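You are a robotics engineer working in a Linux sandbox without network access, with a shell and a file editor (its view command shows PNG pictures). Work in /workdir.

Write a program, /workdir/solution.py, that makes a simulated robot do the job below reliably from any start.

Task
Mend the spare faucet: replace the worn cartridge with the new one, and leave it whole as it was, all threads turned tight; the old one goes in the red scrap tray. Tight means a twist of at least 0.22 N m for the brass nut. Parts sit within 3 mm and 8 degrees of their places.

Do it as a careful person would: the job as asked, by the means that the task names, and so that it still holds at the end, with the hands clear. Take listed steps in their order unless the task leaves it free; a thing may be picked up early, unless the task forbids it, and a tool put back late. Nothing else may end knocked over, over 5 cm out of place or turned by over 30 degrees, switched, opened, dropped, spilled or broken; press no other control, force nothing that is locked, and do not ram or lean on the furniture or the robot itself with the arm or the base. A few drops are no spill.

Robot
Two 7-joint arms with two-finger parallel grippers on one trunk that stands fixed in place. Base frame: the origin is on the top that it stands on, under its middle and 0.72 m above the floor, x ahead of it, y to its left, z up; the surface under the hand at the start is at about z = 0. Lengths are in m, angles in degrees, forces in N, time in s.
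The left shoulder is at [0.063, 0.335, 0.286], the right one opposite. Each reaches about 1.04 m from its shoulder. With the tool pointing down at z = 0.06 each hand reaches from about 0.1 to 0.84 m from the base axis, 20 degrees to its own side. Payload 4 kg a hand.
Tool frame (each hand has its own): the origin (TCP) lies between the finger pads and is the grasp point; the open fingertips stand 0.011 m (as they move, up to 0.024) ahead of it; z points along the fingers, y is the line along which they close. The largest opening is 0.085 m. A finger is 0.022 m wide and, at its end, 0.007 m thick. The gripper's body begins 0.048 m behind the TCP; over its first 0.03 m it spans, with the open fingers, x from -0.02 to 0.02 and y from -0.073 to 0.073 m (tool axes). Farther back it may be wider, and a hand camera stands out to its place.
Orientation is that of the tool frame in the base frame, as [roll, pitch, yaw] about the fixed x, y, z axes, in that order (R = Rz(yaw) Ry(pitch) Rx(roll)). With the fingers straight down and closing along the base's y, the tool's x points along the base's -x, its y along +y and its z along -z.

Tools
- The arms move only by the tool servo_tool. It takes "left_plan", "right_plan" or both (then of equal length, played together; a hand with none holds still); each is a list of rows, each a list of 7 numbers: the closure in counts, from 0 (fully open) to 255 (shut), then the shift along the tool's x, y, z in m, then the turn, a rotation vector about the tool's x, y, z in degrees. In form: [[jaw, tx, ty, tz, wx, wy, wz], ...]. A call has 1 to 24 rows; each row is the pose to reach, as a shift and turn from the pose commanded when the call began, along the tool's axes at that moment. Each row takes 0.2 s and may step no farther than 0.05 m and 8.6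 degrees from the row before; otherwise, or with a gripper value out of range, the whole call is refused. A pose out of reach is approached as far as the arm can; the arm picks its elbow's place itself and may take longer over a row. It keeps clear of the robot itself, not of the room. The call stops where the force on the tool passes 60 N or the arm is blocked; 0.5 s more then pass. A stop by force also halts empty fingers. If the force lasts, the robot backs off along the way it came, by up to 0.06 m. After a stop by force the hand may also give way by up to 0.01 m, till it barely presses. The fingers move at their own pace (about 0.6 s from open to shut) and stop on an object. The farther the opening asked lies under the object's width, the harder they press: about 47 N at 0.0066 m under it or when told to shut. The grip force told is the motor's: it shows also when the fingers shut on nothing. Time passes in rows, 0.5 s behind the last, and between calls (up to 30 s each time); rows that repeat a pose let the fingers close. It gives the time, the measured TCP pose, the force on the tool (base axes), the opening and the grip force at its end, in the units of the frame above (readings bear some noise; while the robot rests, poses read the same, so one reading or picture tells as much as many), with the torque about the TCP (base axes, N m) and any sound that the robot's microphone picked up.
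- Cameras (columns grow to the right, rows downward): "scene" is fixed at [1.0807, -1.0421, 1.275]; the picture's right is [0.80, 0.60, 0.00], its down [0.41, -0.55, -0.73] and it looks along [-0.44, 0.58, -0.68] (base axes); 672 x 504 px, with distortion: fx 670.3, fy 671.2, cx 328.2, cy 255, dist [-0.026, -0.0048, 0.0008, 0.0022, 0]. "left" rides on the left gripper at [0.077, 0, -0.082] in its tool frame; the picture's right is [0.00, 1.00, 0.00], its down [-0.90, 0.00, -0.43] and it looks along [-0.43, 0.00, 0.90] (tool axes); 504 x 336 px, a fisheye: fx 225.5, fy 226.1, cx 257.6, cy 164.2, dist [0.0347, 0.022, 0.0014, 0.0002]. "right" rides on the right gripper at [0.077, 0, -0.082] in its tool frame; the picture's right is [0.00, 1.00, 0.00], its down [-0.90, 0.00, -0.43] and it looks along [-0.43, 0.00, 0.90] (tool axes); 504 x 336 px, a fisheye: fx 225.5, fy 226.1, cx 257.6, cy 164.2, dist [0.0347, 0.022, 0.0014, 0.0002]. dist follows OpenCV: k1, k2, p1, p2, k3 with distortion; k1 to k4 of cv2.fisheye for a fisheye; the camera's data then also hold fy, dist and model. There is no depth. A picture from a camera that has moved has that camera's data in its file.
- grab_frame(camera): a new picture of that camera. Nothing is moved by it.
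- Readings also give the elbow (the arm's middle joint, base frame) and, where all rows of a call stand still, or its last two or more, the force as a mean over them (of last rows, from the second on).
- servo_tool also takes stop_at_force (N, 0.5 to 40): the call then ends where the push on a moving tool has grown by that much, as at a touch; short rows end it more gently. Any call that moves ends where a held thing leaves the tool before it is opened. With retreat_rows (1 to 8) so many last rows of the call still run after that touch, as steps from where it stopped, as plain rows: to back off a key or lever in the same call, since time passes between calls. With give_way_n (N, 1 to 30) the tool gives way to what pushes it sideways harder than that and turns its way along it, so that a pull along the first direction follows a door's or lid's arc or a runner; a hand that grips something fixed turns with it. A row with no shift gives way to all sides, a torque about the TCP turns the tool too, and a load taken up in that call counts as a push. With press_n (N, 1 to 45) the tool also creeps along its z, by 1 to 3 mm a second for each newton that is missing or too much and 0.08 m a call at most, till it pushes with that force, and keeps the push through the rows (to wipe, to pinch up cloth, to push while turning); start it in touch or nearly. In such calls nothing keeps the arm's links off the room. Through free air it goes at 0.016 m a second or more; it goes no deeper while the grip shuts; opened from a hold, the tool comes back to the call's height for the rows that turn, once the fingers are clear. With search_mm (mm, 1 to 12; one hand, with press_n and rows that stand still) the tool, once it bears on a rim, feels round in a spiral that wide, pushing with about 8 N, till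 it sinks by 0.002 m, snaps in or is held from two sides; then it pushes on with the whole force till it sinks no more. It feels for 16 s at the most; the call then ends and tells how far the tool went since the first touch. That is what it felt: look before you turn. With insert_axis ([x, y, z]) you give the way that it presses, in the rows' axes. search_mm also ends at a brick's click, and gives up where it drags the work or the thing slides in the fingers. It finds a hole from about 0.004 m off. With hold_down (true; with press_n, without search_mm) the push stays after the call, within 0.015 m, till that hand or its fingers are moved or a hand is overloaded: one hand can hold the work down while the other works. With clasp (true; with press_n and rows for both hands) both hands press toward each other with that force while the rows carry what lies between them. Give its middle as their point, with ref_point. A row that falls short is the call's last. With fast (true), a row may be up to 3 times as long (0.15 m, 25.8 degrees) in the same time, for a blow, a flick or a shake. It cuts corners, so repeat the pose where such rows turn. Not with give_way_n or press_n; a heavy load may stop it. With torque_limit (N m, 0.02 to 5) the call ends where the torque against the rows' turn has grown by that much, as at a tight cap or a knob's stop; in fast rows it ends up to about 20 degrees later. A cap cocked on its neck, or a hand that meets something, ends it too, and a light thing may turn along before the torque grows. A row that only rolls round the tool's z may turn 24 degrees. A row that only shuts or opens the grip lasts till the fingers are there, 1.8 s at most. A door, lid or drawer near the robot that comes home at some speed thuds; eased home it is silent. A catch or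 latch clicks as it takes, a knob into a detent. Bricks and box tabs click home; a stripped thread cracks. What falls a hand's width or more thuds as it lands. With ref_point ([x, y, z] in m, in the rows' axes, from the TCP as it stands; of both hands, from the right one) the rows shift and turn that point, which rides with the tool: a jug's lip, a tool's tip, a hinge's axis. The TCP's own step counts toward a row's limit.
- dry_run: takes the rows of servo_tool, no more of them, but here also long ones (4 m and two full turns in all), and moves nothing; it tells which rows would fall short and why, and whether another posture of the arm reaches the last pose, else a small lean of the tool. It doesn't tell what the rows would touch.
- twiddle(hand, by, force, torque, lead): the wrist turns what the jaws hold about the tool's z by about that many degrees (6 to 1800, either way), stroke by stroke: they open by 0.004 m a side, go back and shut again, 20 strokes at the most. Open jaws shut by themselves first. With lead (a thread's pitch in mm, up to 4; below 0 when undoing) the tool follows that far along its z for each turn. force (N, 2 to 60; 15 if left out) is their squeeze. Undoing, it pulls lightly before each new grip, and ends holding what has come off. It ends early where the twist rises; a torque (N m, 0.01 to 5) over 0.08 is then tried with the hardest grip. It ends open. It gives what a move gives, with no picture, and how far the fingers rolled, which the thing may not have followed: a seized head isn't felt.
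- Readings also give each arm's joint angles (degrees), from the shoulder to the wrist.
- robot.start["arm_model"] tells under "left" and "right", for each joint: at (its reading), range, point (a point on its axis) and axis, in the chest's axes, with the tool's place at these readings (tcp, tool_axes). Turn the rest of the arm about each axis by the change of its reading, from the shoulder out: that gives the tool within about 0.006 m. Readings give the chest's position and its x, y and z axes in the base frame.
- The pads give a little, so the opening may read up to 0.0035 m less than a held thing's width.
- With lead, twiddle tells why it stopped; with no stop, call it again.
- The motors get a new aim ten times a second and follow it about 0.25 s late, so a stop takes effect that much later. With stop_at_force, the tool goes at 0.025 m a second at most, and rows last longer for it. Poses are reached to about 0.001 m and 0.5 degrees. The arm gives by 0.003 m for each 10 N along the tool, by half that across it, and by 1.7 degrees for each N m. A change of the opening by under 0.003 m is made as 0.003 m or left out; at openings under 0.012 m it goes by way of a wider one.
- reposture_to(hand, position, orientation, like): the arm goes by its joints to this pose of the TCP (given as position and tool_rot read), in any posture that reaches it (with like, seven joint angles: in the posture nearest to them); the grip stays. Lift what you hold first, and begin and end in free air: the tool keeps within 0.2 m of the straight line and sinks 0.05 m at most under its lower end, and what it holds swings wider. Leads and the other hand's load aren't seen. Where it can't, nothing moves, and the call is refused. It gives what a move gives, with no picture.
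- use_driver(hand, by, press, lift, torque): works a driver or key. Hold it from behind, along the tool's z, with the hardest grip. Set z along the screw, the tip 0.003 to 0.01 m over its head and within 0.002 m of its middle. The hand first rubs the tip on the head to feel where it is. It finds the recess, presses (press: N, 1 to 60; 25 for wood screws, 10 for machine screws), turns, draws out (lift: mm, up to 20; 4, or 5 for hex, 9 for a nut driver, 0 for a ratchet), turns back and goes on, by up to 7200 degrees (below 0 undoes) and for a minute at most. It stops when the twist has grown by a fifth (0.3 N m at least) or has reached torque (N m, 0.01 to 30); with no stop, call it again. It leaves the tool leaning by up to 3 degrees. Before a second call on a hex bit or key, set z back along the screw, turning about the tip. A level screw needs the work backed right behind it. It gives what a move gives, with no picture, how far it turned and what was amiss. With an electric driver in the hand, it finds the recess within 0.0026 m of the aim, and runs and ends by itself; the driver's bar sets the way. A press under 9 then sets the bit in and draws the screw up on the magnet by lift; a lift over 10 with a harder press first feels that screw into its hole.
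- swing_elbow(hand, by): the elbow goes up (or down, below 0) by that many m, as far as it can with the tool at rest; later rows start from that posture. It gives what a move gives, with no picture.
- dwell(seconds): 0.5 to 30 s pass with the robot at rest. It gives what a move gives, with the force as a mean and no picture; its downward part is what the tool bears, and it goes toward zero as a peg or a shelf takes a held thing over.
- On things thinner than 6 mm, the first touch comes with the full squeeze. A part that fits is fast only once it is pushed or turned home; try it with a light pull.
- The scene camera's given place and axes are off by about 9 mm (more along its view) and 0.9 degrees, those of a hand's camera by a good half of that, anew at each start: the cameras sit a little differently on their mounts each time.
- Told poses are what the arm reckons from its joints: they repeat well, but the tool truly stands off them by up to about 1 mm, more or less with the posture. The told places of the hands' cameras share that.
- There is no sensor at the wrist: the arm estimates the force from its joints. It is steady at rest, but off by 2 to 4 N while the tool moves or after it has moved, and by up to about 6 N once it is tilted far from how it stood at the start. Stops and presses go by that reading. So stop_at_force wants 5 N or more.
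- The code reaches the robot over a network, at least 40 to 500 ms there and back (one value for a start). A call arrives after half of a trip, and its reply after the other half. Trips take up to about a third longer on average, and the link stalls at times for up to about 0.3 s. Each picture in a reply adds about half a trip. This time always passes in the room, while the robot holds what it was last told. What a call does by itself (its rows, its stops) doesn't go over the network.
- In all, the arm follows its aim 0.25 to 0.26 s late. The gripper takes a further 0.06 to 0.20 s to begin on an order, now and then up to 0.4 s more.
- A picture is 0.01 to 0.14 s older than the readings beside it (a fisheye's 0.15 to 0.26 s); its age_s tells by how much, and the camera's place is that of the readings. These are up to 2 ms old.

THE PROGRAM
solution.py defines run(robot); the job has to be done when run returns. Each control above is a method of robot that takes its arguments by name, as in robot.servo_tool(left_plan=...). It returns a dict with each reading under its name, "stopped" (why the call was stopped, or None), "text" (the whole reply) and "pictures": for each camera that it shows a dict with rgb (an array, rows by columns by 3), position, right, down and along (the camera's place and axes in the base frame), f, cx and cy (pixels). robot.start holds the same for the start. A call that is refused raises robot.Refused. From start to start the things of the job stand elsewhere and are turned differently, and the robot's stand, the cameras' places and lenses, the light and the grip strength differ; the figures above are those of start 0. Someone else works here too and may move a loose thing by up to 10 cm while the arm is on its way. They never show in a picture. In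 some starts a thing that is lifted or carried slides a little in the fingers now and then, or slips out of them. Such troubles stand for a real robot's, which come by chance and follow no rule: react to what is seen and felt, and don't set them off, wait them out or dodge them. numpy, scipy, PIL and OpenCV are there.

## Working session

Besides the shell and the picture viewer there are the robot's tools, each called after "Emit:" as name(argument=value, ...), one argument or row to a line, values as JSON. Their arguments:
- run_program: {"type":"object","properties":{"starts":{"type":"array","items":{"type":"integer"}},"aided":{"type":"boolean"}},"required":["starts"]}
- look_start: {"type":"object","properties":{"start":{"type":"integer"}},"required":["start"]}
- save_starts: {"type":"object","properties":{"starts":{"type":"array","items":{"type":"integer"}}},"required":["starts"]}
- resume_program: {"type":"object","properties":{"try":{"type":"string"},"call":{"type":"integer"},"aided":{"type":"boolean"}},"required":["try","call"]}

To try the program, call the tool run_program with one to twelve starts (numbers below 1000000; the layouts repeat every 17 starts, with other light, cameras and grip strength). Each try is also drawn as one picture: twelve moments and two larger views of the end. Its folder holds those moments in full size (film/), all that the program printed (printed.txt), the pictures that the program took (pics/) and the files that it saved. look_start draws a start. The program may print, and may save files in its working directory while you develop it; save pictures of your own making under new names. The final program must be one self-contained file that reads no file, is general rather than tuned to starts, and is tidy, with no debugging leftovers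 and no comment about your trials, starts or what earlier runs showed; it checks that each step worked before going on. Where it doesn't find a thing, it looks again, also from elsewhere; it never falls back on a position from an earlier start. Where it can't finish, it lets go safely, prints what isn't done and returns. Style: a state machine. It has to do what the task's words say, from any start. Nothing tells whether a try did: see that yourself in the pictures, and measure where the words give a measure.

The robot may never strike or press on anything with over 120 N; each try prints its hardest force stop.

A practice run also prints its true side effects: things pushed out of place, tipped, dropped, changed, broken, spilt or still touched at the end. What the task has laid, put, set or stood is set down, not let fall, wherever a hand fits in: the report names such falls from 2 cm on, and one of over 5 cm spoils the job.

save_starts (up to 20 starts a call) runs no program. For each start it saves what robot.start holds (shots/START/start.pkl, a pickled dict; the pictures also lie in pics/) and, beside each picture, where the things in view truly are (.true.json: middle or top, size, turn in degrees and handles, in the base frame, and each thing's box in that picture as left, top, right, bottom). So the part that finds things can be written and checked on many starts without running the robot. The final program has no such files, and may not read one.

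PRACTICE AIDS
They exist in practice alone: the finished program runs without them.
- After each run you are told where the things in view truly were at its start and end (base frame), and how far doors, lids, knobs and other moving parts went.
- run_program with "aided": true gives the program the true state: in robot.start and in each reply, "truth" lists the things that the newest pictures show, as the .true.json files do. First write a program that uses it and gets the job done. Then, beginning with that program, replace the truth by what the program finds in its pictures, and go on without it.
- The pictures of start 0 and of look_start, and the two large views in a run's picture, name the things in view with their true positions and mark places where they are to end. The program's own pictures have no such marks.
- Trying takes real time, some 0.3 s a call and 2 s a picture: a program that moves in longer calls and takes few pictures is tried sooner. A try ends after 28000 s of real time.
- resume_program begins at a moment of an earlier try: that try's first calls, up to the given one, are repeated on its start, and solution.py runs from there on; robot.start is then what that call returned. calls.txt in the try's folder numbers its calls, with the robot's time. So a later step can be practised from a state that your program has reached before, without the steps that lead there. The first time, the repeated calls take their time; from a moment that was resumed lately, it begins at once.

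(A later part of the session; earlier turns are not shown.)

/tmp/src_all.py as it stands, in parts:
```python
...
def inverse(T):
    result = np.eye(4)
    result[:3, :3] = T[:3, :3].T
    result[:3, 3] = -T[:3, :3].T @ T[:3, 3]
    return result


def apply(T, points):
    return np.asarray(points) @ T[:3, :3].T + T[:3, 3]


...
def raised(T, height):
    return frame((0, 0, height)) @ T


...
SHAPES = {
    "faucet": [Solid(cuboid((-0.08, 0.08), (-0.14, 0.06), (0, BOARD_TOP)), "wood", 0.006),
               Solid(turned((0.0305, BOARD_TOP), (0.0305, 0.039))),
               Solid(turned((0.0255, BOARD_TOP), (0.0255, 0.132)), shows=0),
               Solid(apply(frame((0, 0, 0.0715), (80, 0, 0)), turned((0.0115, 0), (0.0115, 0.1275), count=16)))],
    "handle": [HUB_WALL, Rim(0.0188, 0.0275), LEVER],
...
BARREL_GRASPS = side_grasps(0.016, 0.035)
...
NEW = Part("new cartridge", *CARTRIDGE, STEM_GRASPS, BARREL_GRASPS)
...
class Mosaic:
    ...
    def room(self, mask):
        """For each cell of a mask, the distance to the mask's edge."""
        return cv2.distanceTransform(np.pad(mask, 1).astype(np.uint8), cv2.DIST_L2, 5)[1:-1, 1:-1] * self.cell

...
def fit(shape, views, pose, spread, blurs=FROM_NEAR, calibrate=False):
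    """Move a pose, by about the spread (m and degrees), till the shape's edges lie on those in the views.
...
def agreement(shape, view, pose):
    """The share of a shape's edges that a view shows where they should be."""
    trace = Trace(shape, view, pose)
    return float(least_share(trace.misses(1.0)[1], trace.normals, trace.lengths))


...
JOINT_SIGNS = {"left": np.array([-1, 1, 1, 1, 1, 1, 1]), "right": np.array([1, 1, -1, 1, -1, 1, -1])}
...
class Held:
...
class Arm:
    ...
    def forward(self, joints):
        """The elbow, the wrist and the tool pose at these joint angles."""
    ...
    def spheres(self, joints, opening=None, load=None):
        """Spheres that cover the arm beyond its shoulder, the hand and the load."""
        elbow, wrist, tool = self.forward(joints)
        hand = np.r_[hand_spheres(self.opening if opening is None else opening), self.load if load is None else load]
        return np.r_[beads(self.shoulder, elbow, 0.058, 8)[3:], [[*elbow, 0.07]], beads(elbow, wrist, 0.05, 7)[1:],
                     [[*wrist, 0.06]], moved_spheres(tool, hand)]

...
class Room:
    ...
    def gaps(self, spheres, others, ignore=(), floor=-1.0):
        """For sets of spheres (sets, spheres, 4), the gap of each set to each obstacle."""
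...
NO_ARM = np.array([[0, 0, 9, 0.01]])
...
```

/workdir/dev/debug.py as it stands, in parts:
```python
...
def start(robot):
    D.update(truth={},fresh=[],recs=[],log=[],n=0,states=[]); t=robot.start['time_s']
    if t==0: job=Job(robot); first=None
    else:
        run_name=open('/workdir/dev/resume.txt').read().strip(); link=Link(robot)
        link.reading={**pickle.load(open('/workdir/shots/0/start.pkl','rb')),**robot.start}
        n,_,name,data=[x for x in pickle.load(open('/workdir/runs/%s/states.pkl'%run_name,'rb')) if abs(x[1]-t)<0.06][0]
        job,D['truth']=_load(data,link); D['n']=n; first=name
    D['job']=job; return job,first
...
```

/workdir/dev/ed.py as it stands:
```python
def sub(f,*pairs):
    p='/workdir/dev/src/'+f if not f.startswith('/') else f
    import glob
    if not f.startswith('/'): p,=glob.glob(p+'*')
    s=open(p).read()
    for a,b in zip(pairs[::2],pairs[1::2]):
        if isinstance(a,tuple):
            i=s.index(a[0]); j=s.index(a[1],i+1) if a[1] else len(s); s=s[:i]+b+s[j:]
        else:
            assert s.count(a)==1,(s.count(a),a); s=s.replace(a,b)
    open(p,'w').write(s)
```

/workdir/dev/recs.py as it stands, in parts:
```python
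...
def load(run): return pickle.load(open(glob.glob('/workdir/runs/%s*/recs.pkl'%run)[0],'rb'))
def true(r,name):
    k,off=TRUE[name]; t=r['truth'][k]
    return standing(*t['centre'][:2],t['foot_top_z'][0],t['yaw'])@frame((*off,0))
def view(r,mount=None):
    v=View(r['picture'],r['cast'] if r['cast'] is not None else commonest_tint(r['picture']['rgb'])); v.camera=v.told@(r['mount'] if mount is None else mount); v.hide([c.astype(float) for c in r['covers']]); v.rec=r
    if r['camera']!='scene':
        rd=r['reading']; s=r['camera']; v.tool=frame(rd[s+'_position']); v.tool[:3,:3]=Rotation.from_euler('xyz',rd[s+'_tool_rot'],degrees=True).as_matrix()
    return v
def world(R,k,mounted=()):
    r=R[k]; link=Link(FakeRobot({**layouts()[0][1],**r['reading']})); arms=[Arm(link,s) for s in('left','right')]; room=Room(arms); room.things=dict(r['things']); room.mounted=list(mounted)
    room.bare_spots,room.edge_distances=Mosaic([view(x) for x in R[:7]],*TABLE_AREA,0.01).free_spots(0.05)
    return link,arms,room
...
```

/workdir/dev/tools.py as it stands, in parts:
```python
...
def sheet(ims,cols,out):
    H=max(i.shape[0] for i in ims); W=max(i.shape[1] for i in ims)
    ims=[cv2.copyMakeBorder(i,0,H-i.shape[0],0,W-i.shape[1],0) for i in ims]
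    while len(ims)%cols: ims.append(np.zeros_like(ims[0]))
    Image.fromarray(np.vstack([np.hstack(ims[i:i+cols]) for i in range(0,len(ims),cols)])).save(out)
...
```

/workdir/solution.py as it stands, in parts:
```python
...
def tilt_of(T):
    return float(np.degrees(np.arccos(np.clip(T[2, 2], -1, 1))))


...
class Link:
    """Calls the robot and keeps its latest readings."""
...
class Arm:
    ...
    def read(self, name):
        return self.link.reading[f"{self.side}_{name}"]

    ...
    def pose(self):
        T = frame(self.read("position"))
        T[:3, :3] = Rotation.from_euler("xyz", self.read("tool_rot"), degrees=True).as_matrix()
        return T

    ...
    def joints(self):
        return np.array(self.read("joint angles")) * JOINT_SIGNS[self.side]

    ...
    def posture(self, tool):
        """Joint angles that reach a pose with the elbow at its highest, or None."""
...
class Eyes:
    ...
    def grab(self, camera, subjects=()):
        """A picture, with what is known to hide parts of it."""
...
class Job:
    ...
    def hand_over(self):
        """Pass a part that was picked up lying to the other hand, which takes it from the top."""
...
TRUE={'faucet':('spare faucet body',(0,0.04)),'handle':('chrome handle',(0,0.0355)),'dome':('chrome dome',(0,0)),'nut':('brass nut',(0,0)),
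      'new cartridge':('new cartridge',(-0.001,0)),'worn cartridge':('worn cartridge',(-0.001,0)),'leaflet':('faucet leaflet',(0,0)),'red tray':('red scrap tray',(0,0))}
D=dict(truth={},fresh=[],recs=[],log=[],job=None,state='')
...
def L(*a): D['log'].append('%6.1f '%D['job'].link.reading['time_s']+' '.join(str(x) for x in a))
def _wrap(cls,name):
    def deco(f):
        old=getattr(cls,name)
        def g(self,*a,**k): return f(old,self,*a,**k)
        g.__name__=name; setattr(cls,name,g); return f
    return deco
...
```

View /workdir/runs/041_start172/film/10_1233s.png

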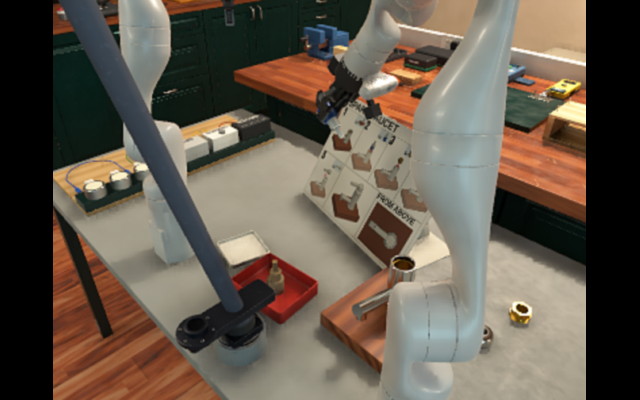

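```bash
cd /workdir && tail -9 runs/041_start172/log.txt | sed 's/\.0\([],]\)/\1/g' | cut -c1-420; grep -h REFUSED runs/04[01]*/log.txt | cut -d']' -f5- | cut -c1-260 | sed 's/[0-9.]\+/N/g' | sort | uniq -c; python3 - <<'E'
import sys; sys.path.insert(0,'/workdir/dev')
from recs import *
R=load('041_start172'); link,arms,room=world(R,len(R)-1)
a=arms[1]; room.things['leaflet']=true(R[0],'leaflet'); room.things.pop('new cartridge')
j0=np.array([13,69,-2,40,-61,74,-80.]); j1=np.array([-30,13,0,64,0,103,65.])
for s in np.linspace(0,1,11):
    j=j0+(j1-j0)*s; e,w,t=a.forward(j); sp=a.spheres(j,0.035)
    names=[n for n in room.things if n!='leaflet']
    print('%.1f'%s,np.round(e,2),np.round(w,2),np.round(t[:3,3],2),np.round(room.gaps(sp[None],NO_ARM,names)[0,-3:-1],3))
E
```

```text
1416.7      #614 servo l  [0.6979, 0.1617, 0.27] az -83.4 F [0, -1, 1] Mz -0.19 w 0.0852  
1419.3      #615 repos l  [0.4057, 0.5302, 0.4561] az -35.0 F [-1, -0, 2] Mz 0.11 w 0.0852  
1419.3   TROUBLE there is no place to set the new cartridge down
1419.3   REFUSED [ 0.407 -0.53   0.456] [180.   0.  35.] [-30.  13.  -0.  64.  -0. 103.  65.] from [ 13.  69.  -2.  40. -61.  74. -80.] reposture_to was refused: it found no way there; nothing moved
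1423.4      #616 servo r  [0.7077, -0.0422, 0.2381] az -45.0 F [0, 0, 1] Mz 0.23 w 0.0344  
1426.0      #617 servo r  [0.6832, -0.1834, 0.2943] az -24.0 F [1, 1, -1] Mz 0.19 w 0.0344  
1428.6      #618 servo r  [0.624, -0.3231, 0.3488] az -5.4 F [1, 0, -1] Mz 0.16 w 0.0344  
1431.1      #619 servo r  [0.5297, -0.4419, 0.4022] az 15.5 F [1, -1, -1] Mz 0.1 w 0.0344  
1433.7      #620 servo r  [0.4069, -0.5307, 0.4551] az 35.0 F [2, 0, -1] Mz 0.04 w 0.0344  
      4  reposture_to was refused: it found no way there; nothing moved
0.0 [ 0.44 -0.24  0.44] [ 0.73 -0.18  0.33] [ 0.82 -0.43  0.18] [0.116 0.224]
0.1 [ 0.43 -0.27  0.47] [ 0.73 -0.23  0.39] [ 0.79 -0.48  0.21] [0.169 0.275]
0.2 [ 0.42 -0.3   0.51] [ 0.72 -0.29  0.44] [ 0.75 -0.52  0.24] [0.221 0.316]
0.3 [ 0.39 -0.33  0.54] [ 0.7  -0.33  0.49] [ 0.7  -0.55  0.27] [0.271 0.355]
0.4 [ 0.37 -0.35  0.57] [ 0.68 -0.38  0.54] [ 0.66 -0.57  0.29] [0.314 0.375]
0.5 [ 0.33 -0.37  0.6 ] [ 0.64 -0.42  0.59] [ 0.61 -0.58  0.32] [0.344 0.395]
0.6 [ 0.3  -0.38  0.63] [ 0.6  -0.46  0.63] [ 0.57 -0.58  0.35] [0.368 0.413]
0.7 [ 0.26 -0.39  0.65] [ 0.56 -0.49  0.67] [ 0.52 -0.58  0.38] [0.386 0.43 ]
0.8 [ 0.22 -0.39  0.67] [ 0.51 -0.51  0.71] [ 0.48 -0.57  0.4 ] [0.402 0.445]
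0.9 [ 0.18 -0.39  0.68] [ 0.46 -0.52  0.74] [ 0.44 -0.55  0.43] [0.417 0.458]
1.0 [ 0.14 -0.38  0.7 ] [ 0.41 -0.53  0.77] [ 0.41 -0.53  0.46] [0.425 0.47 ]
```

```bash
cd /workdir && python3 - <<'E'
import sys; sys.path.insert(0,'/workdir/dev')
from recs import *
R=load('041_start172'); link,arms,room=world(R,len(R)-1)
a=arms[1]; room.things['leaflet']=true(R[0],'leaflet'); room.things.pop('new cartridge')
S=JOINT_SIGNS['right']
j0=np.array([13,69,-2,40,-61,74,-80.])*S; j1=np.array([-30,13,0,64,0,103,65.])*S
names=[n for n in room.things if n!='leaflet']
for s in np.linspace(0,0.5,11):
    j=j0+(j1-j0)*s; e,w,t=a.forward(j); sp=a.spheres(j,0.035)
    print('%.2f'%s,np.round(e,2),np.round(w,2),np.round(t[:3,3],2),np.round(room.gaps(sp[None],NO_ARM,names)[0,-3:-1],3))
E
tail -30 runs/041_start172/calls.txt | cut -c1-230; cat dev/exp_repo.py
```

```text
0.00 [ 0.44 -0.24  0.44] [ 0.73 -0.17  0.33] [0.7  0.1  0.18] [0.096 0.08 ]
0.05 [ 0.44 -0.26  0.46] [ 0.73 -0.19  0.36] [0.71 0.06 0.19] [0.104 0.099]
0.10 [ 0.43 -0.27  0.47] [ 0.73 -0.22  0.39] [0.71 0.03 0.21] [0.114 0.117]
0.15 [ 0.42 -0.29  0.49] [ 0.73 -0.25  0.42] [ 0.71 -0.    0.22] [0.124 0.134]
0.20 [ 0.42 -0.3   0.51] [ 0.72 -0.27  0.44] [ 0.71 -0.04  0.24] [0.134 0.149]
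0.25 [ 0.4  -0.32  0.53] [ 0.71 -0.3   0.47] [ 0.71 -0.07  0.25] [0.145 0.164]
0.30 [ 0.39 -0.33  0.54] [ 0.7  -0.32  0.49] [ 0.7  -0.11  0.27] [0.154 0.178]
0.35 [ 0.38 -0.34  0.56] [ 0.69 -0.35  0.52] [ 0.69 -0.15  0.28] [0.16 0.19]
0.40 [ 0.37 -0.35  0.57] [ 0.68 -0.37  0.54] [ 0.68 -0.18  0.29] [0.167 0.202]
0.45 [ 0.35 -0.36  0.59] [ 0.66 -0.39  0.56] [ 0.67 -0.22  0.31] [0.174 0.217]
0.50 [ 0.33 -0.37  0.6 ] [ 0.64 -0.41  0.59] [ 0.66 -0.25  0.32] [0.184 0.237]
591 1366.2 s reposture_to
592 1367.4 s servo_tool
593 1370.0 s reposture_to
594 1372.9 s servo_tool
595 1374.5 s servo_tool
596 1375.9 s servo_tool
597 1378.8 s servo_tool
598 1380.4 s dwell
599 1381.4 s servo_tool
600 1382.6 s servo_tool
601 1384.2 s servo_tool
602 1386.5 s servo_tool
603 1387.7 s servo_tool
604 1390.4 s reposture_to
605 1395.7 s reposture_to
606 1399.4 s reposture_to
607 1401.1 s reposture_to
608 1402.5 s servo_tool
609 1405.6 s reposture_to
610 1408.6 s servo_tool
611 1410.7 s servo_tool
612 1412.3 s servo_tool
613 1415.3 s servo_tool
614 1416.7 s servo_tool
615 1419.3 s reposture_to
616 1423.4 s servo_tool
617 1426.0 s servo_tool
618 1428.6 s servo_tool
619 1431.1 s servo_tool
620 1433.7 s servo_tool

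def repo(arm,T):
    link=arm.link; t0=link.reading['time_s']; q0=arm.joints; q=arm.posture(T)
    link.call('reposture_to',hand=arm.side,position=T[:3,3].tolist(),orientation=Rotation.from_matrix(T[:3,:3]).as_euler('xyz',degrees=True).tolist(),like=(q*JOINT_SIGNS[arm.side]).tolist())
    m=inverse(arm.pose)@T
    print('%.1f..%.1f dt %.1f'%(t0,link.reading['time_s'],link.reading['time_s']-t0),'dq',(arm.joints-q0).round(0),'q',arm.joints.round(0),'like',q.round(0),(m[:3,3]*1000).round(1),link.reading['stopped'])
def run(robot):
    link=Link(robot); l,r=[Arm(link,s) for s in ('left','right')]
    repo(l,pointing_down((0.42,0.5,0.44),90))
    for p,az in [((0.5,-0.45,0.3),-120),((0.2,-0.1,0.2),140),((0.2,-0.1,0.2),-60),((0.21,-0.1,0.2),-60),((0.25,-0.1,0.2),-55),((0.45,-0.2,0.15),-55),((0.65,-0.03,0.25),0),((0.65,-0.03,0.25),120),((0.4,-0.14,0.15),120),((0.1,-0.1,0.2),120)]:
        repo(r,pointing_down(p,az))
    print(link.reading['text'])
```

```bash
cd /workdir && echo 041_start172 > dev/resume.txt && cat > dev/exp_watch.py <<'E'

W=[]
@_wrap(Arm,'reposture')
def _(old,s,pose):
    j0=s.joints.copy(); room=D['job'].room; j1=s.posture(pose)
    names=[n for n in room.things if n!='leaflet']
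    g=min(room.gaps(s.spheres(j)[None],NO_ARM,names)[0,-3:-1].min() for j in np.linspace(j0,j1,30))
    t0=s.link.reading['time_s']
    old(s,pose)
    r=s.link.robot.grab_frame(camera='scene'); tr={t['name']:t for t in r.get('truth') or []}.get('faucet leaflet')
    L('   WATCH',s.side,np.round(j0).astype(int),np.round(s.joints).astype(int),'gap %.3f'%g,tr and (tr['centre'],tr.get('tilt')))
    W.append(cv2.resize(r['pictures']['scene']['rgb'],(224,168))); pickle.dump(W,open('watch.pkl','wb'))
E
cat runs/041_start172/solution.py dev/exp_watch.py > solution.py
```

```text
(no output)
```

Emit:
resume_program(
  try="041_start172",
  call=533,
  aided=true,
)

```text
start 172: the program crashed; ended at 1224 s after 0 calls; force stops 0; side effects: fct new is still touched; picture: runs/042_start172/film.png
truly, at the start (base frame, m): spare faucet body middle [0.208, -0.155, 0.066], turned -86.0 degrees; new cartridge middle [0.171, 0.217, 0.045], turned -104.0 degrees; chrome dome middle [0.248, -0.153, 0.143], turned -86.0 degrees; chrome handle middle [0.212, -0.155, 0.173], turned -86.0 degrees; fct scrap top [0.136, 0.059, 0.004], turned -85.0 degrees; faucet leaflet middle [0.494, 0.084, 0.133], turned -105.0 degrees
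truly, at the end (base frame, m): spare faucet body middle [0.24, -0.154, 0.066], turned -92.0 degrees; new cartridge middle [0.386, 0.137, 0.199], turned 144.0 degrees; brass nut middle [0.45, -0.34, 0.011], turned 111.0 degrees; chrome dome middle [0.34, -0.31, 0.011], turned -126.0 degrees; chrome handle middle [0.418, -0.205, 0.017], turned -116.0 degrees; worn cartridge middle [0.139, 0.06, 0.045], turned 150.0 degrees; fct scrap top [0.136, 0.059, 0.004], turned -85.0 degrees; faucet leaflet middle [0.494, 0.084, 0.133], turned -105.0 degrees; white spares tray middle [0.171, 0.218, 0.006], turned -104.0 degrees; red scrap tray middle [0.136, 0.059, 0.018], turned -85.0 degrees
Traceback (most recent call last):
  File "solution.py", line 2208, in run
    job,first=start(robot)
              ~~~~~^^^^^^^
  File "solution.py", line 2204, in start
    n,_,name,data=[x for x in pickle.load(open('/workdir/runs/%s/states.pkl'%run_name,'rb')) if abs(x[1]-t)<0.06][0]
                  ~~~~~~~~~~~~~~~~~~~~~~~~~~~~~~~~~~~~~~~~~~~~~~~~~~~~~~~~~~~~~~~~~~~~~~~~~~~~~~~~~~~~~~~~~~~~~~~^^^
IndexError: list index out of range
```

```bash
cd /workdir && sed -n '529,536p' runs/041_start172/calls.txt; python3 - <<'E'
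import sys; sys.path.insert(0,'dev')
from ed import sub
for f in ('/workdir/dev/debug.py','/workdir/solution.py'):
    sub(f,"run_name=open('/workdir/dev/resume.txt').read().strip(); link=Link(robot)","run_name,call=open('/workdir/dev/resume.txt').read().split(); link=Link(robot)",
      "if abs(x[1]-t)<0.06][0]","if x[0]==int(call)][-1]")
E
echo 041_start172 533 > dev/resume.txt
```

```text
529 1220.1 s servo_tool
530 1221.4 s servo_tool
531 1224.8 s reposture_to
532 1226.3 s dwell
533 1227.3 s servo_tool
534 1232.6 s reposture_to
535 1235.5 s reposture_to
536 1237.7 s reposture_to
```

Emit:
resume_program(
  try="041_start172",
  call=533,
  aided=true,
)

```text
start 172: the program ran to its end; ended at 1443 s after 120 calls; force stops 0; side effects: fct new is still touched; picture: runs/043_start172/film.png
truly, at the start (base frame, m): spare faucet body middle [0.208, -0.155, 0.066], turned -86.0 degrees; new cartridge middle [0.171, 0.217, 0.045], turned -104.0 degrees; chrome dome middle [0.248, -0.153, 0.143], turned -86.0 degrees; chrome handle middle [0.212, -0.155, 0.173], turned -86.0 degrees; fct scrap top [0.136, 0.059, 0.004], turned -85.0 degrees; faucet leaflet middle [0.494, 0.084, 0.133], turned -105.0 degrees
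truly, at the end (base frame, m): spare faucet body middle [0.24, -0.154, 0.066], turned -92.0 degrees; new cartridge middle [0.424, -0.519, 0.438], turned -57.0 degrees; brass nut middle [0.45, -0.34, 0.011], turned 111.0 degrees; chrome dome middle [0.34, -0.31, 0.011], turned -126.0 degrees; chrome handle middle [0.418, -0.205, 0.017], turned -116.0 degrees; worn cartridge middle [0.134, 0.059, 0.045], turned 150.0 degrees; fct scrap top [0.136, 0.059, 0.004], turned -85.0 degrees
truly, parts that move: screwdriver bit turns from 0 (shut) to 360 (open) degrees: 0 at the start, 0 to 0 on the way, 0 at the end
hand_over: the jaws are 0.0 mm apart, not 24.0 mm
hand_over: the jaws are 0.0 mm apart, not 24.0 mm
hand_over: the jaws are 0.0 mm apart, not 24.0 mm
hand_over: the jaws are 0.0 mm apart, not 24.0 mm
hand_over: the jaws are 0.0 mm apart, not 24.0 mm
the jaws are 0.0 mm apart, not 24.0 mm
there is no place to set the new cartridge down
Not done: fit the new cartridge, fit the nut, fit the dome, fit the handle
t 1442 calls 626 cpu 25 worker right troubles 12
```

```bash
cd /workdir && grep -E 'WATCH|REFUSED' runs/043_start172/log.txt | cut -c1-170
```

```text
1229.6    WATCH right [ 46  25  -3 101  45  35 103] [ 44  19   0  92  31  46 120] gap 0.095 ([0.494, 0.084, 0.133], 0)
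1231.9    WATCH right [ 44  19   0  92  31  46 120] [16 36  0 71 45 45 93] gap 0.022 ([0.492, 0.084, 0.133], 0)
1234.2    WATCH right [16 36  0 71 45 45 93] [15 46  2 82 66 32 65] gap 0.072 ([0.492, 0.084, 0.133], 0)
1239.3    WATCH left [ 28  13   3  65  -1 103  66] [  0  59  -3  40 -44  86 117] gap 0.049 ([0.492, 0.084, 0.133], 0)
1257.6    WATCH left [  0  59  -4  39 -43  86 117] [ 29  13   2  64   0 103  65] gap 0.043 ([0.492, 0.084, 0.133], 0)
1264.0    WATCH right [17 42 -2 80 61 37 74] [ 12  53   0  53  34  77 102] gap 0.070 ([0.492, 0.084, 0.133], 0)
1269.2    WATCH left [ 29  13   2  64   0 103  66] [  0  62  -2  45 -56  92  37] gap 0.040 ([0.492, 0.084, 0.133], 0)
1290.8    WATCH left [  1  62  -3  46 -55  91  37] [ 28  13   3  65  -1 103  66] gap 0.038 ([0.492, 0.084, 0.133], 0)
1297.6    WATCH right [ 12  52   0  50  34  81 105] [ 1 57  0 74 73 77 55] gap 0.055 ([0.492, 0.084, 0.133], 0)
1302.8    WATCH left [ 28  13   3  65  -1 103  66] [-18  51  -1  32 -20  94   8] gap 0.087 ([0.492, 0.084, 0.133], 0)
1322.3    WATCH left [-18  51  -2  33 -20  92   8] [ 29  13   2  64  -1 103  66] gap 0.089 ([0.492, 0.084, 0.133], 0)
1327.7    WATCH right [ 1 54  0 74 72 78 58] [ 1 47  0 69 70 82 69] gap 0.061 ([0.492, 0.084, 0.133], 0)
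1330.2    WATCH right [ 1 47  0 69 70 82 69] [ 13  32   0  80  50  83 103] gap 0.020 ([0.449, 0.095, 0.155], 17)
1332.5    WATCH right [ 13  32   0  80  50  83 103] [ 23  14   2 110  55  68 101] gap 0.049 ([0.282, 0.117, 0.067], 105)
1334.7    WATCH right [ 23  14   2 110  55  68 101] [ 24  27   2 120  66  56  78] gap 0.100 ([0.282, 0.117, 0.067], 105)
1339.6    WATCH left [ 29  13   2  64  -1 103  66] [  3  23  -1 113 -45  80  16] gap 0.087 ([0.282, 0.117, 0.067], 105)
1357.5    WATCH left [  4  23  -1 113 -44  80  16] [ 30  13   0  64   0 103  66] gap 0.088 ([0.282, 0.117, 0.067], 105)
1363.8    WATCH right [ 24  24   1 118  63  58  84] [ 51  34   0 102  56  36 118] gap 0.114 ([0.282, 0.117, 0.067], 105)
1367.8    WATCH left [ 30  13   0  65   0 103  66] [ 28  40   0 105 -31  92  76] gap 0.103 ([0.282, 0.117, 0.067], 105)
1394.1    WATCH left [ 28  38  -1 105 -31  94  75] [ 29  13   2  64  -1 103  66] gap 0.113 ([0.282, 0.117, 0.067], 105)
1399.5    WATCH right [ 54  28  -4  97  48  44 129] [ 51  22   0  87  37  55 144] gap 0.165 ([0.282, 0.117, 0.067], 105)
1403.4    WATCH right [ 51  22   0  87  37  55 144] [12 63  4 27 56 83 97] gap 0.031 ([0.282, 0.117, 0.067], 105)
1405.1    WATCH right [12 63  4 27 56 83 97] [13 69  2 40 61 75 80] gap 0.089 ([0.282, 0.117, 0.067], 105)
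1409.8    WATCH left [ 29  13   2  64  -1 103  66] [ -1  50  -1  43 -30  86  84] gap 0.054 ([0.282, 0.117, 0.067], 105)
1427.6    WATCH left [  0  50  -2  43 -29  86  84] [ 30  13   1  65   0 103  65] gap 0.050 ([0.282, 0.117, 0.067], 105)
1427.6   REFUSED [ 0.407 -0.53   0.456] [180.   0.  35.] [-30.  13.  -0.  64.  -0. 103.  65.] from [ 13.  69.  -1.  39. -61.  75. -80.] reposture_to was refused: it found
1442.4    WATCH right [13 69  1 39 61 75 80] [-28  13  -4  64   1 103 -67] gap 0.088 None
```

```bash
cd /workdir && python3 - <<'E'
import sys; sys.path.insert(0,'/workdir/dev')
from recs import *
R=load('041_start172'); link,arms,room=world(R,len(R)-1)
a=arms[1]; room.things={'leaflet':true(R[0],'leaflet')}; room.fixed=[]
for g in BARREL_GRASPS[:1]:
  a.held=Held(NEW,g,False)
  for j0,j1 in (([44,19,0,92,31,46,120],[16,36,0,71,45,45,93]),([1,47,0,69,70,82,69],[13,32,0,80,50,83,103])):
    best=[]
    for j in np.linspace(j0,j1,30):
        sp=a.spheres(j,0.0); gg=room.gaps(sp[:,None],NO_ARM)[:,0]; k=gg.argmin(); best.append((gg[k],k,len(sp),np.round(apply(inverse(a.forward(j)[2]),sp[k,:3]),3),np.round(sp[k],3)))
    print(min(best,key=lambda b:b[0]))
print(R[0]['truth']['faucet leaflet'])
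print(np.round(BARREL_GRASPS[0].pose,3))
E
```

```text
(np.float64(0.01987022913915562), np.int64(32), 35, array([0.006, 0.   , 0.01 ]), array([0.554, 0.107, 0.311, 0.022]))
(np.float64(0.026056116089842762), np.int64(32), 35, array([0.006, 0.   , 0.01 ]), array([0.529, 0.007, 0.317, 0.022]))
{'name': 'faucet leaflet', 'centre': [0.494, 0.084, 0.133], 'size': [0.42, 0.193, 0.265], 'yaw': -105.0, 'tilt': 0, 'foot_top_z': [0.0, 0.265]}
[[ 0.     0.    -1.     0.01 ]
 [ 0.    -1.     0.     0.   ]
 [-1.     0.    -0.     0.016]
 [ 0.     0.     0.     1.   ]]
```

```bash
cd /workdir && echo 041_start172 481 > dev/resume.txt && cat > dev/exp_watch.py <<'E'

def snap(job,tag):
    g=job.carrier
    for a in job.room.arms:
        job.eyes.grab(a.side,(g.held.part.name,))
    T=g.pose@inverse(g.held.grasp.pose); t=D['truth'][TRUE[g.held.part.name][0]]
    print(tag,'model centre',np.round(apply(T,(0,0,0.041)),4),'true',t['centre'],t['tilt'],'model tilt %.0f'%tilt_of(T))
@_wrap(Arm,'reach_out')
def _(old,s,d,**k):
    snap(D['job'],'before'); r=old(s,d,**k); snap(D['job'],'after'); return r
def experiment(job):
    snap(job,'start')
    job.hand_over()
E
cat runs/043_start172/solution.py | sed '/^W=\[\]/,$d' > solution.py; cat dev/exp_watch.py >> solution.py
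```

```text
(no output)
```

Emit:
resume_program(
  try="041_start172",
  call=481,
  aided=true,
)

```text
start 172: the program ran to its end; ended at 1132 s after 24 calls; force stops 0; side effects: fct new is still touched; picture: runs/044_start172/film.png
truly, at the start (base frame, m): spare faucet body middle [0.208, -0.155, 0.066], turned -86.0 degrees; new cartridge middle [0.171, 0.217, 0.045], turned -104.0 degrees; chrome dome middle [0.248, -0.153, 0.143], turned -86.0 degrees; chrome handle middle [0.212, -0.155, 0.173], turned -86.0 degrees; fct scrap top [0.136, 0.059, 0.004], turned -85.0 degrees; faucet leaflet middle [0.494, 0.084, 0.133], turned -105.0 degrees
truly, at the end (base frame, m): spare faucet body middle [0.24, -0.154, 0.066], turned -92.0 degrees; new cartridge middle [0.419, 0.149, 0.153], turned 22.0 degrees; brass nut middle [0.45, -0.34, 0.011], turned 111.0 degrees; chrome dome middle [0.34, -0.31, 0.011], turned -126.0 degrees; chrome handle middle [0.418, -0.205, 0.017], turned -116.0 degrees; worn cartridge middle [0.139, 0.06, 0.045], turned 150.0 degrees; fct scrap top [0.136, 0.059, 0.004], turned -85.0 degrees; faucet leaflet middle [0.494, 0.084, 0.133], turned -105.0 degrees; white spares tray middle [0.171, 0.218, 0.006], turned -104.0 degrees; red scrap tray middle [0.136, 0.059, 0.018], turned -85.0 degrees
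start model centre [0.2744 0.0089 0.0902] true [0.287, -0.033, 0.087] 90 model tilt 90
before model centre [0.4147 0.1919 0.1624] true [0.419, 0.149, 0.153] 100 model tilt 80
after model centre [0.4147 0.192  0.1624] true [0.419, 0.149, 0.153] 100 model tilt 80
before model centre [0.4146 0.192  0.1624] true [0.419, 0.149, 0.153] 100 model tilt 80
after model centre [0.4146 0.192  0.1624] true [0.419, 0.149, 0.153] 100 model tilt 80
s(): experiment(job)
                                  ~~~~~~~~~~^^^^^
  File "solution.py", line 2233, in experiment
    job.hand_over()
    ~~~~~~~~~~~~~^^
  File "solution.py", line 2133, in g
    def g(self,*a,**k): return f(old,self,*a,**k)
                               ~^^^^^^^^^^^^^^^^^
  File "solution.py", line 2181, in _
    try: return old(s)
                ~~~^^^
  File "solution.py", line 1790, in hand_over
    self.check_grip(taker, taken)
    ~~~~~~~~~~~~~~~^^^^^^^^^^^^^^
  File "solution.py", line 2059, in check_grip
    raise Trouble(f"the jaws are {arm.width * 1000:.1f} mm apart, not {grasp.width * 1000:.1f} mm")
<run_path>.Trouble: the jaws are 0.0 mm apart, not 24.0 mm

t 1132 calls 504 cpu 5 worker right troubles 3
```

```bash
cd /workdir && python3 - <<'E'
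import sys; sys.path.insert(0,'/workdir/dev')
from recs import *
R=load('044_start172'); print([(r['camera'],r['n']) for r in R])
sheet([np.ascontiguousarray(R[i]['picture']['rgb']) for i in (1,2,4,6,7,8)],3,'/tmp/a.png')
E
```

```text
[('left', 482), ('right', 483), ('left', 493), ('right', 494), ('left', 496), ('right', 497), ('left', 500), ('right', 501), ('left', 503), ('right', 504)]
```

View /tmp/a.png

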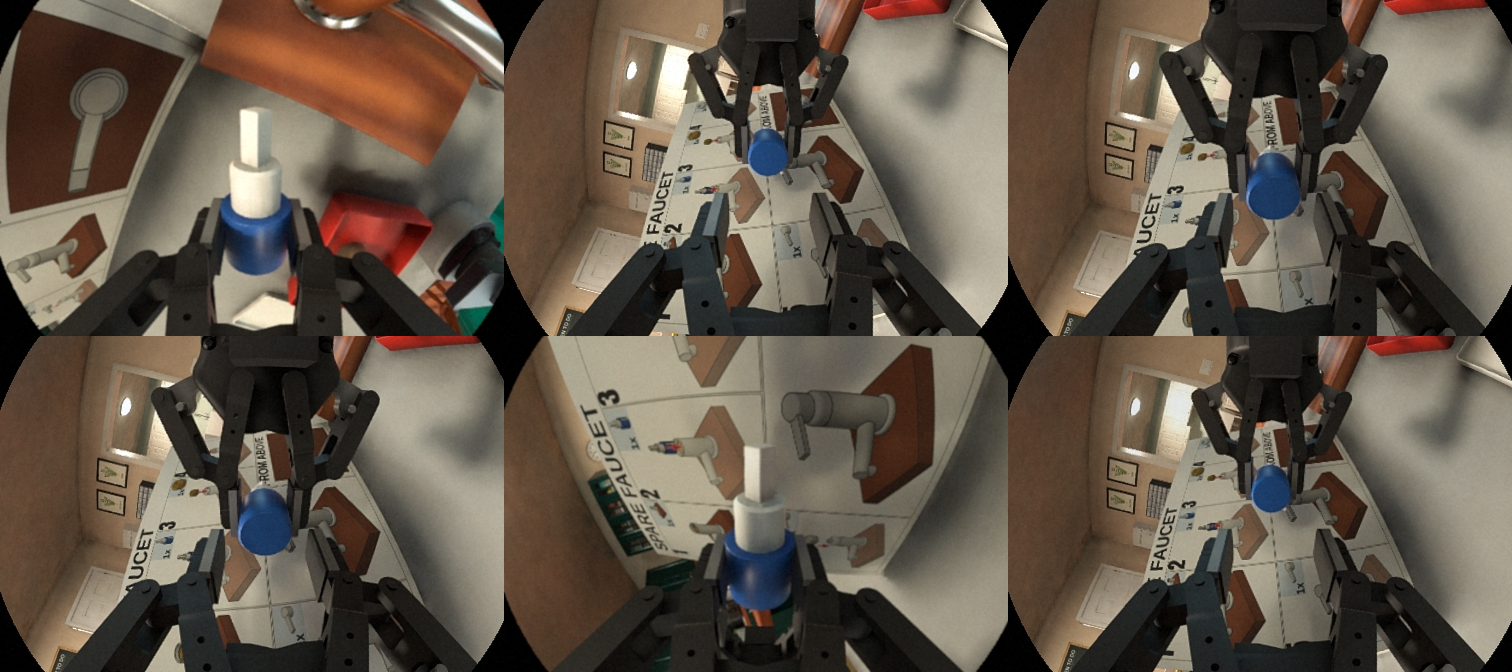

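```bash
cd /workdir && for n in 174 175 177 179; do echo == $n; grep -B3 -A70 -m1 TROUBLE runs/041_start$n/log.txt | grep -vE '#[0-9]+ repos' | sed 's/\.0\([],]\)/\1/g' | grep -E 'TROUBLE|locate|confirm|[A-Z_]{5,} n |w 0.0  ' | head -14 | cut -c1-170; done; grep -h -E 'sits_well.*False' runs/041*/log.txt | grep -v cartr
```

```text
== 174
1050.8   locate handle 4 NONE sc 0.08 0.31 0.27 0.15 0.19 rec 64 cpu 1
1050.8   TROUBLE the handle is not where it was
1050.8 RECOVER n 417 cpu 19
1058.6 LOOK_AGAIN n 420 cpu 19
1092.2   locate handle 4 NONE sc 0.10 0.28 0.31 0.15 0.18 rec 68 cpu 1
1127.3   locate handle 4 err[0.1 0.2 0.0|-0.3] at [0.118, -0.102, 0] tilt 0 sc 0.10 0.65 0.43 0.36 0.42 0.30 0.30 rec 72 cpu 58
1198.8   locate handle 4 err[0.1 0.9 0.0|-0.3] at [0.118, -0.102, 0] tilt 0 sc 0.75 0.74 0.42 0.31 0.35 rec 76 cpu 2
1198.8 FETCH n 449 cpu 80
1243.4   locate handle 4 err[0.0 0.7 0.0|-0.4] at [0.118, -0.102, 0] tilt 0 sc 0.75 0.75 0.34 0.41 0.33 rec 80 cpu 2
1253.6   confirm handle True err[0.0 0.7 0.0|-0.4] ag 0.73 rec 80
1268.5 DELIVER n 473 cpu 82
1273.6   confirm faucet True err[0.4 0.1 0.0|0.4] ag 0.81 rec 81
1273.6 PUSH_IN n 477 cpu 82
1292.9 CHECK_SEAT n 485 cpu 82
== 175
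 426.1   confirm faucet False err[-1.2 2.8 0.0|-0.3] ag 0.77 rec 25
 426.1   TROUBLE the faucet is not in its place
 426.1 RECOVER n 192 cpu 9
 427.9 RELEASE_BOARD n 193 cpu 9
 446.2 LOOK_AGAIN n 198 cpu 9
 475.9   locate faucet 4 err[-0.3 0.2 0.0|-0.5] at [0.671, -0.065, 0] tilt 0 sc 0.81 0.81 rec 30 cpu 1
 475.9 HOLD_BOARD n 206 cpu 10
 484.1   confirm faucet True err[-0.3 0.2 0.0|-0.5] ag 0.81 rec 30
 498.6   confirm faucet True err[-0.3 0.2 0.0|-0.5] ag 0.82 rec 31
 517.7 TAKE_OFF n 220 cpu 11
 518.6   confirm faucet True err[0.3 1.1 0.0|-0.5] ag 0.78 rec 32
 527.5 UNSCREW n 225 cpu 11
 532.8   confirm faucet True err[0.3 1.1 0.0|-0.5] ag 0.80 rec 33
 583.2 PULL_OFF n 258 cpu 11
== 177
 983.2   locate handle 4 err[0.6 0.6 0.0|0.2] at [0.21, -0.11, 0] tilt 0 sc 0.77 0.77 0.38 0.36 0.28 rec 64 cpu 1
 996.2   confirm handle False err[-83.3 16.0 0.0|-11.8] ag 0.14 rec 64
 996.2   TROUBLE the handle is not in its place
 996.2 RECOVER n 439 cpu 19
1001.7 LOOK_AGAIN n 442 cpu 19
1022.9   locate handle 4 NONE sc 0.12 0.14 0.17 0.17 0.13 rec 69 cpu 1
1055.3   locate handle 4 err[0.9 1.8 0.0|0.6] at [0.141, -0.059, 0] tilt 0 sc 0.11 0.72 0.35 0.45 0.71 0.30 0.40 rec 73 cpu 45
1117.2   locate handle 4 err[-0.0 0.7 0.0|0.1] at [0.143, -0.058, 0] tilt 0 sc 0.79 0.79 0.43 0.33 0.33 rec 77 cpu 2
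1117.2 FETCH n 466 cpu 68
1150.7   locate handle 4 err[-0.2 1.0 0.0|0.1] at [0.143, -0.059, 0] tilt 0 sc 0.79 0.79 0.42 0.31 0.30 rec 81 cpu 2
1165.8   confirm handle True err[-0.2 1.0 0.0|0.1] ag 0.81 rec 81
1177.7 DELIVER n 483 cpu 70
1181.7   confirm faucet True err[-0.5 -0.6 0.0|0.9] ag 0.82 rec 82
1181.7 PUSH_IN n 487 cpu 70
== 179
 743.3      #287 servo r  [0.4599, -0.4395, 0.0272] az 97.9 F [1, 3, 0] Mz 0.17 w 0.0  
 743.3   TROUBLE the jaws are 0.0 mm apart, not 40.5 mm
 743.3 RECOVER n 287 cpu 15
 749.5 FETCH n 290 cpu 15
 783.4   locate nut 4 NONE sc 0.03 0.02 0.04 0.04 rec 52 cpu 1
 783.4   TROUBLE the nut is not where it was
 783.4 RECOVER n 299 cpu 16
 790.8 LOOK_AGAIN n 302 cpu 16
 823.9   locate nut 4 NONE sc 0.04 0.03 0.03 0.03 rec 56 cpu 1
 858.6   locate nut 4 err[-1.2 0.1 0.0|1.2] at [0.508, -0.365, 0] tilt 0 sc 0.03 0.74 0.75 0.74 0.75 0.31 0.31 rec 60 cpu 15
 910.4   locate nut 4 err[-1.0 -0.8 0.0|0.3] at [0.508, -0.366, 0] tilt 0 sc 0.74 0.74 0.59 0.17 rec 64 cpu 1
 910.4 FETCH n 328 cpu 33
 951.9   locate nut 4 err[-0.9 -0.8 0.0|0.2] at [0.508, -0.366, 0] tilt 0 sc 0.76 0.76 0.61 0.17 rec 68 cpu 1
 965.9   confirm nut True err[-0.9 -0.8 0.0|0.2] ag 0.74 rec 68
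 989.4   sits_well nut False err[-0.9 0.0 0.2|-0.2] ag 0.67 0.68 0.23 0.22 lean 0 az -30 rec 70
```

```bash
cd /workdir && cat > /tmp/sw.py <<'E'
import sys; sys.path.insert(0,'/workdir/dev')
from recs import *
for d in sorted(glob.glob('/workdir/runs/04[01]*'))+sorted(glob.glob('/workdir/runs/035*')):
    R=pickle.load(open(d+'/recs.pkl','rb')); out=[]
    for r in R:
        if r['tag']=='deliver' and r['held'] and r['subjects']==(r['held'][0][1],):
            v=view(r); _,name,g=r['held'][0]; shape=SHAPES[name]; nom=v.tool@inverse(g)
            P=[fit(shape,[v],raised(nom,-s),(0.0007,0.0007,0.0007,0,0,1)) for s in (0,0.006,0.009,0.012)]
            A=[agreement(shape,v,p) for p in P]; b=P[int(np.argmax(A))]
            c=np.array([0,0,0.015]); ray=apply(nom,c)-v.camera[:3,3]; ray/=np.linalg.norm(ray)
            t=inverse(nom)@true(r,name)
            out.append('%s %d %.1f(%.1f)'%(name[:4],np.argmax(A),1000*np.linalg.norm(np.cross(apply(b,c)-apply(nom,c),ray)),1000*np.linalg.norm(t[:3,3])))
    print(d[-3:],' | '.join(out))
E
python3 /tmp/sw.py
```

```text
153 new  0 0.3(1.3) | nut 0 1.2(1.7) | dome 0 1.2(1.0) | hand 0 1.8(1.9)
161 new  0 1.6(1.3) | nut 0 1.7(0.6) | nut 0 1.7(1.4) | dome 0 0.9(0.6) | hand 1 1.4(0.8) | hand 0 1.1(1.5)
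171 new  0 2.2(1.3) | nut 0 0.6(1.3) | dome 0 0.7(1.6) | hand 0 0.1(0.3)
172 new  0 1.4(1.3) | new  0 0.3(1.0)
173 new  0 1.8(3.0) | nut 0 1.2(1.0) | dome 0 0.7(0.6) | hand 0 1.5(0.6)
174 new  0 1.6(1.3) | nut 0 0.7(0.7) | dome 0 1.0(0.6) | hand 0 0.7(1.6)
175 new  0 0.6(0.8) | nut 0 1.1(1.1) | dome 0 1.7(3.6) | hand 0 1.1(0.7)
176 new  0 0.9(0.9) | nut 0 0.2(0.8) | dome 0 0.9(1.2) | hand 0 1.1(5.2)
177 new  0 1.1(1.0) | nut 0 1.2(0.5) | dome 0 1.1(0.9) | hand 0 1.4(0.8)
179 new  0 0.4(1.5) | nut 1 0.8(0.9) | nut 0 0.9(1.5) | dome 0 0.9(1.0) | hand 0 0.6(1.2)
136 
138 new  0 1.5(0.4) | nut 0 1.8(1.2) | dome 0 1.9(1.0) | hand 0 1.9(0.9)
142 new  0 0.6(1.7) | nut 0 0.8(1.2) | dome 0 1.2(1.1) | hand 0 0.3(4.5)
143 
```

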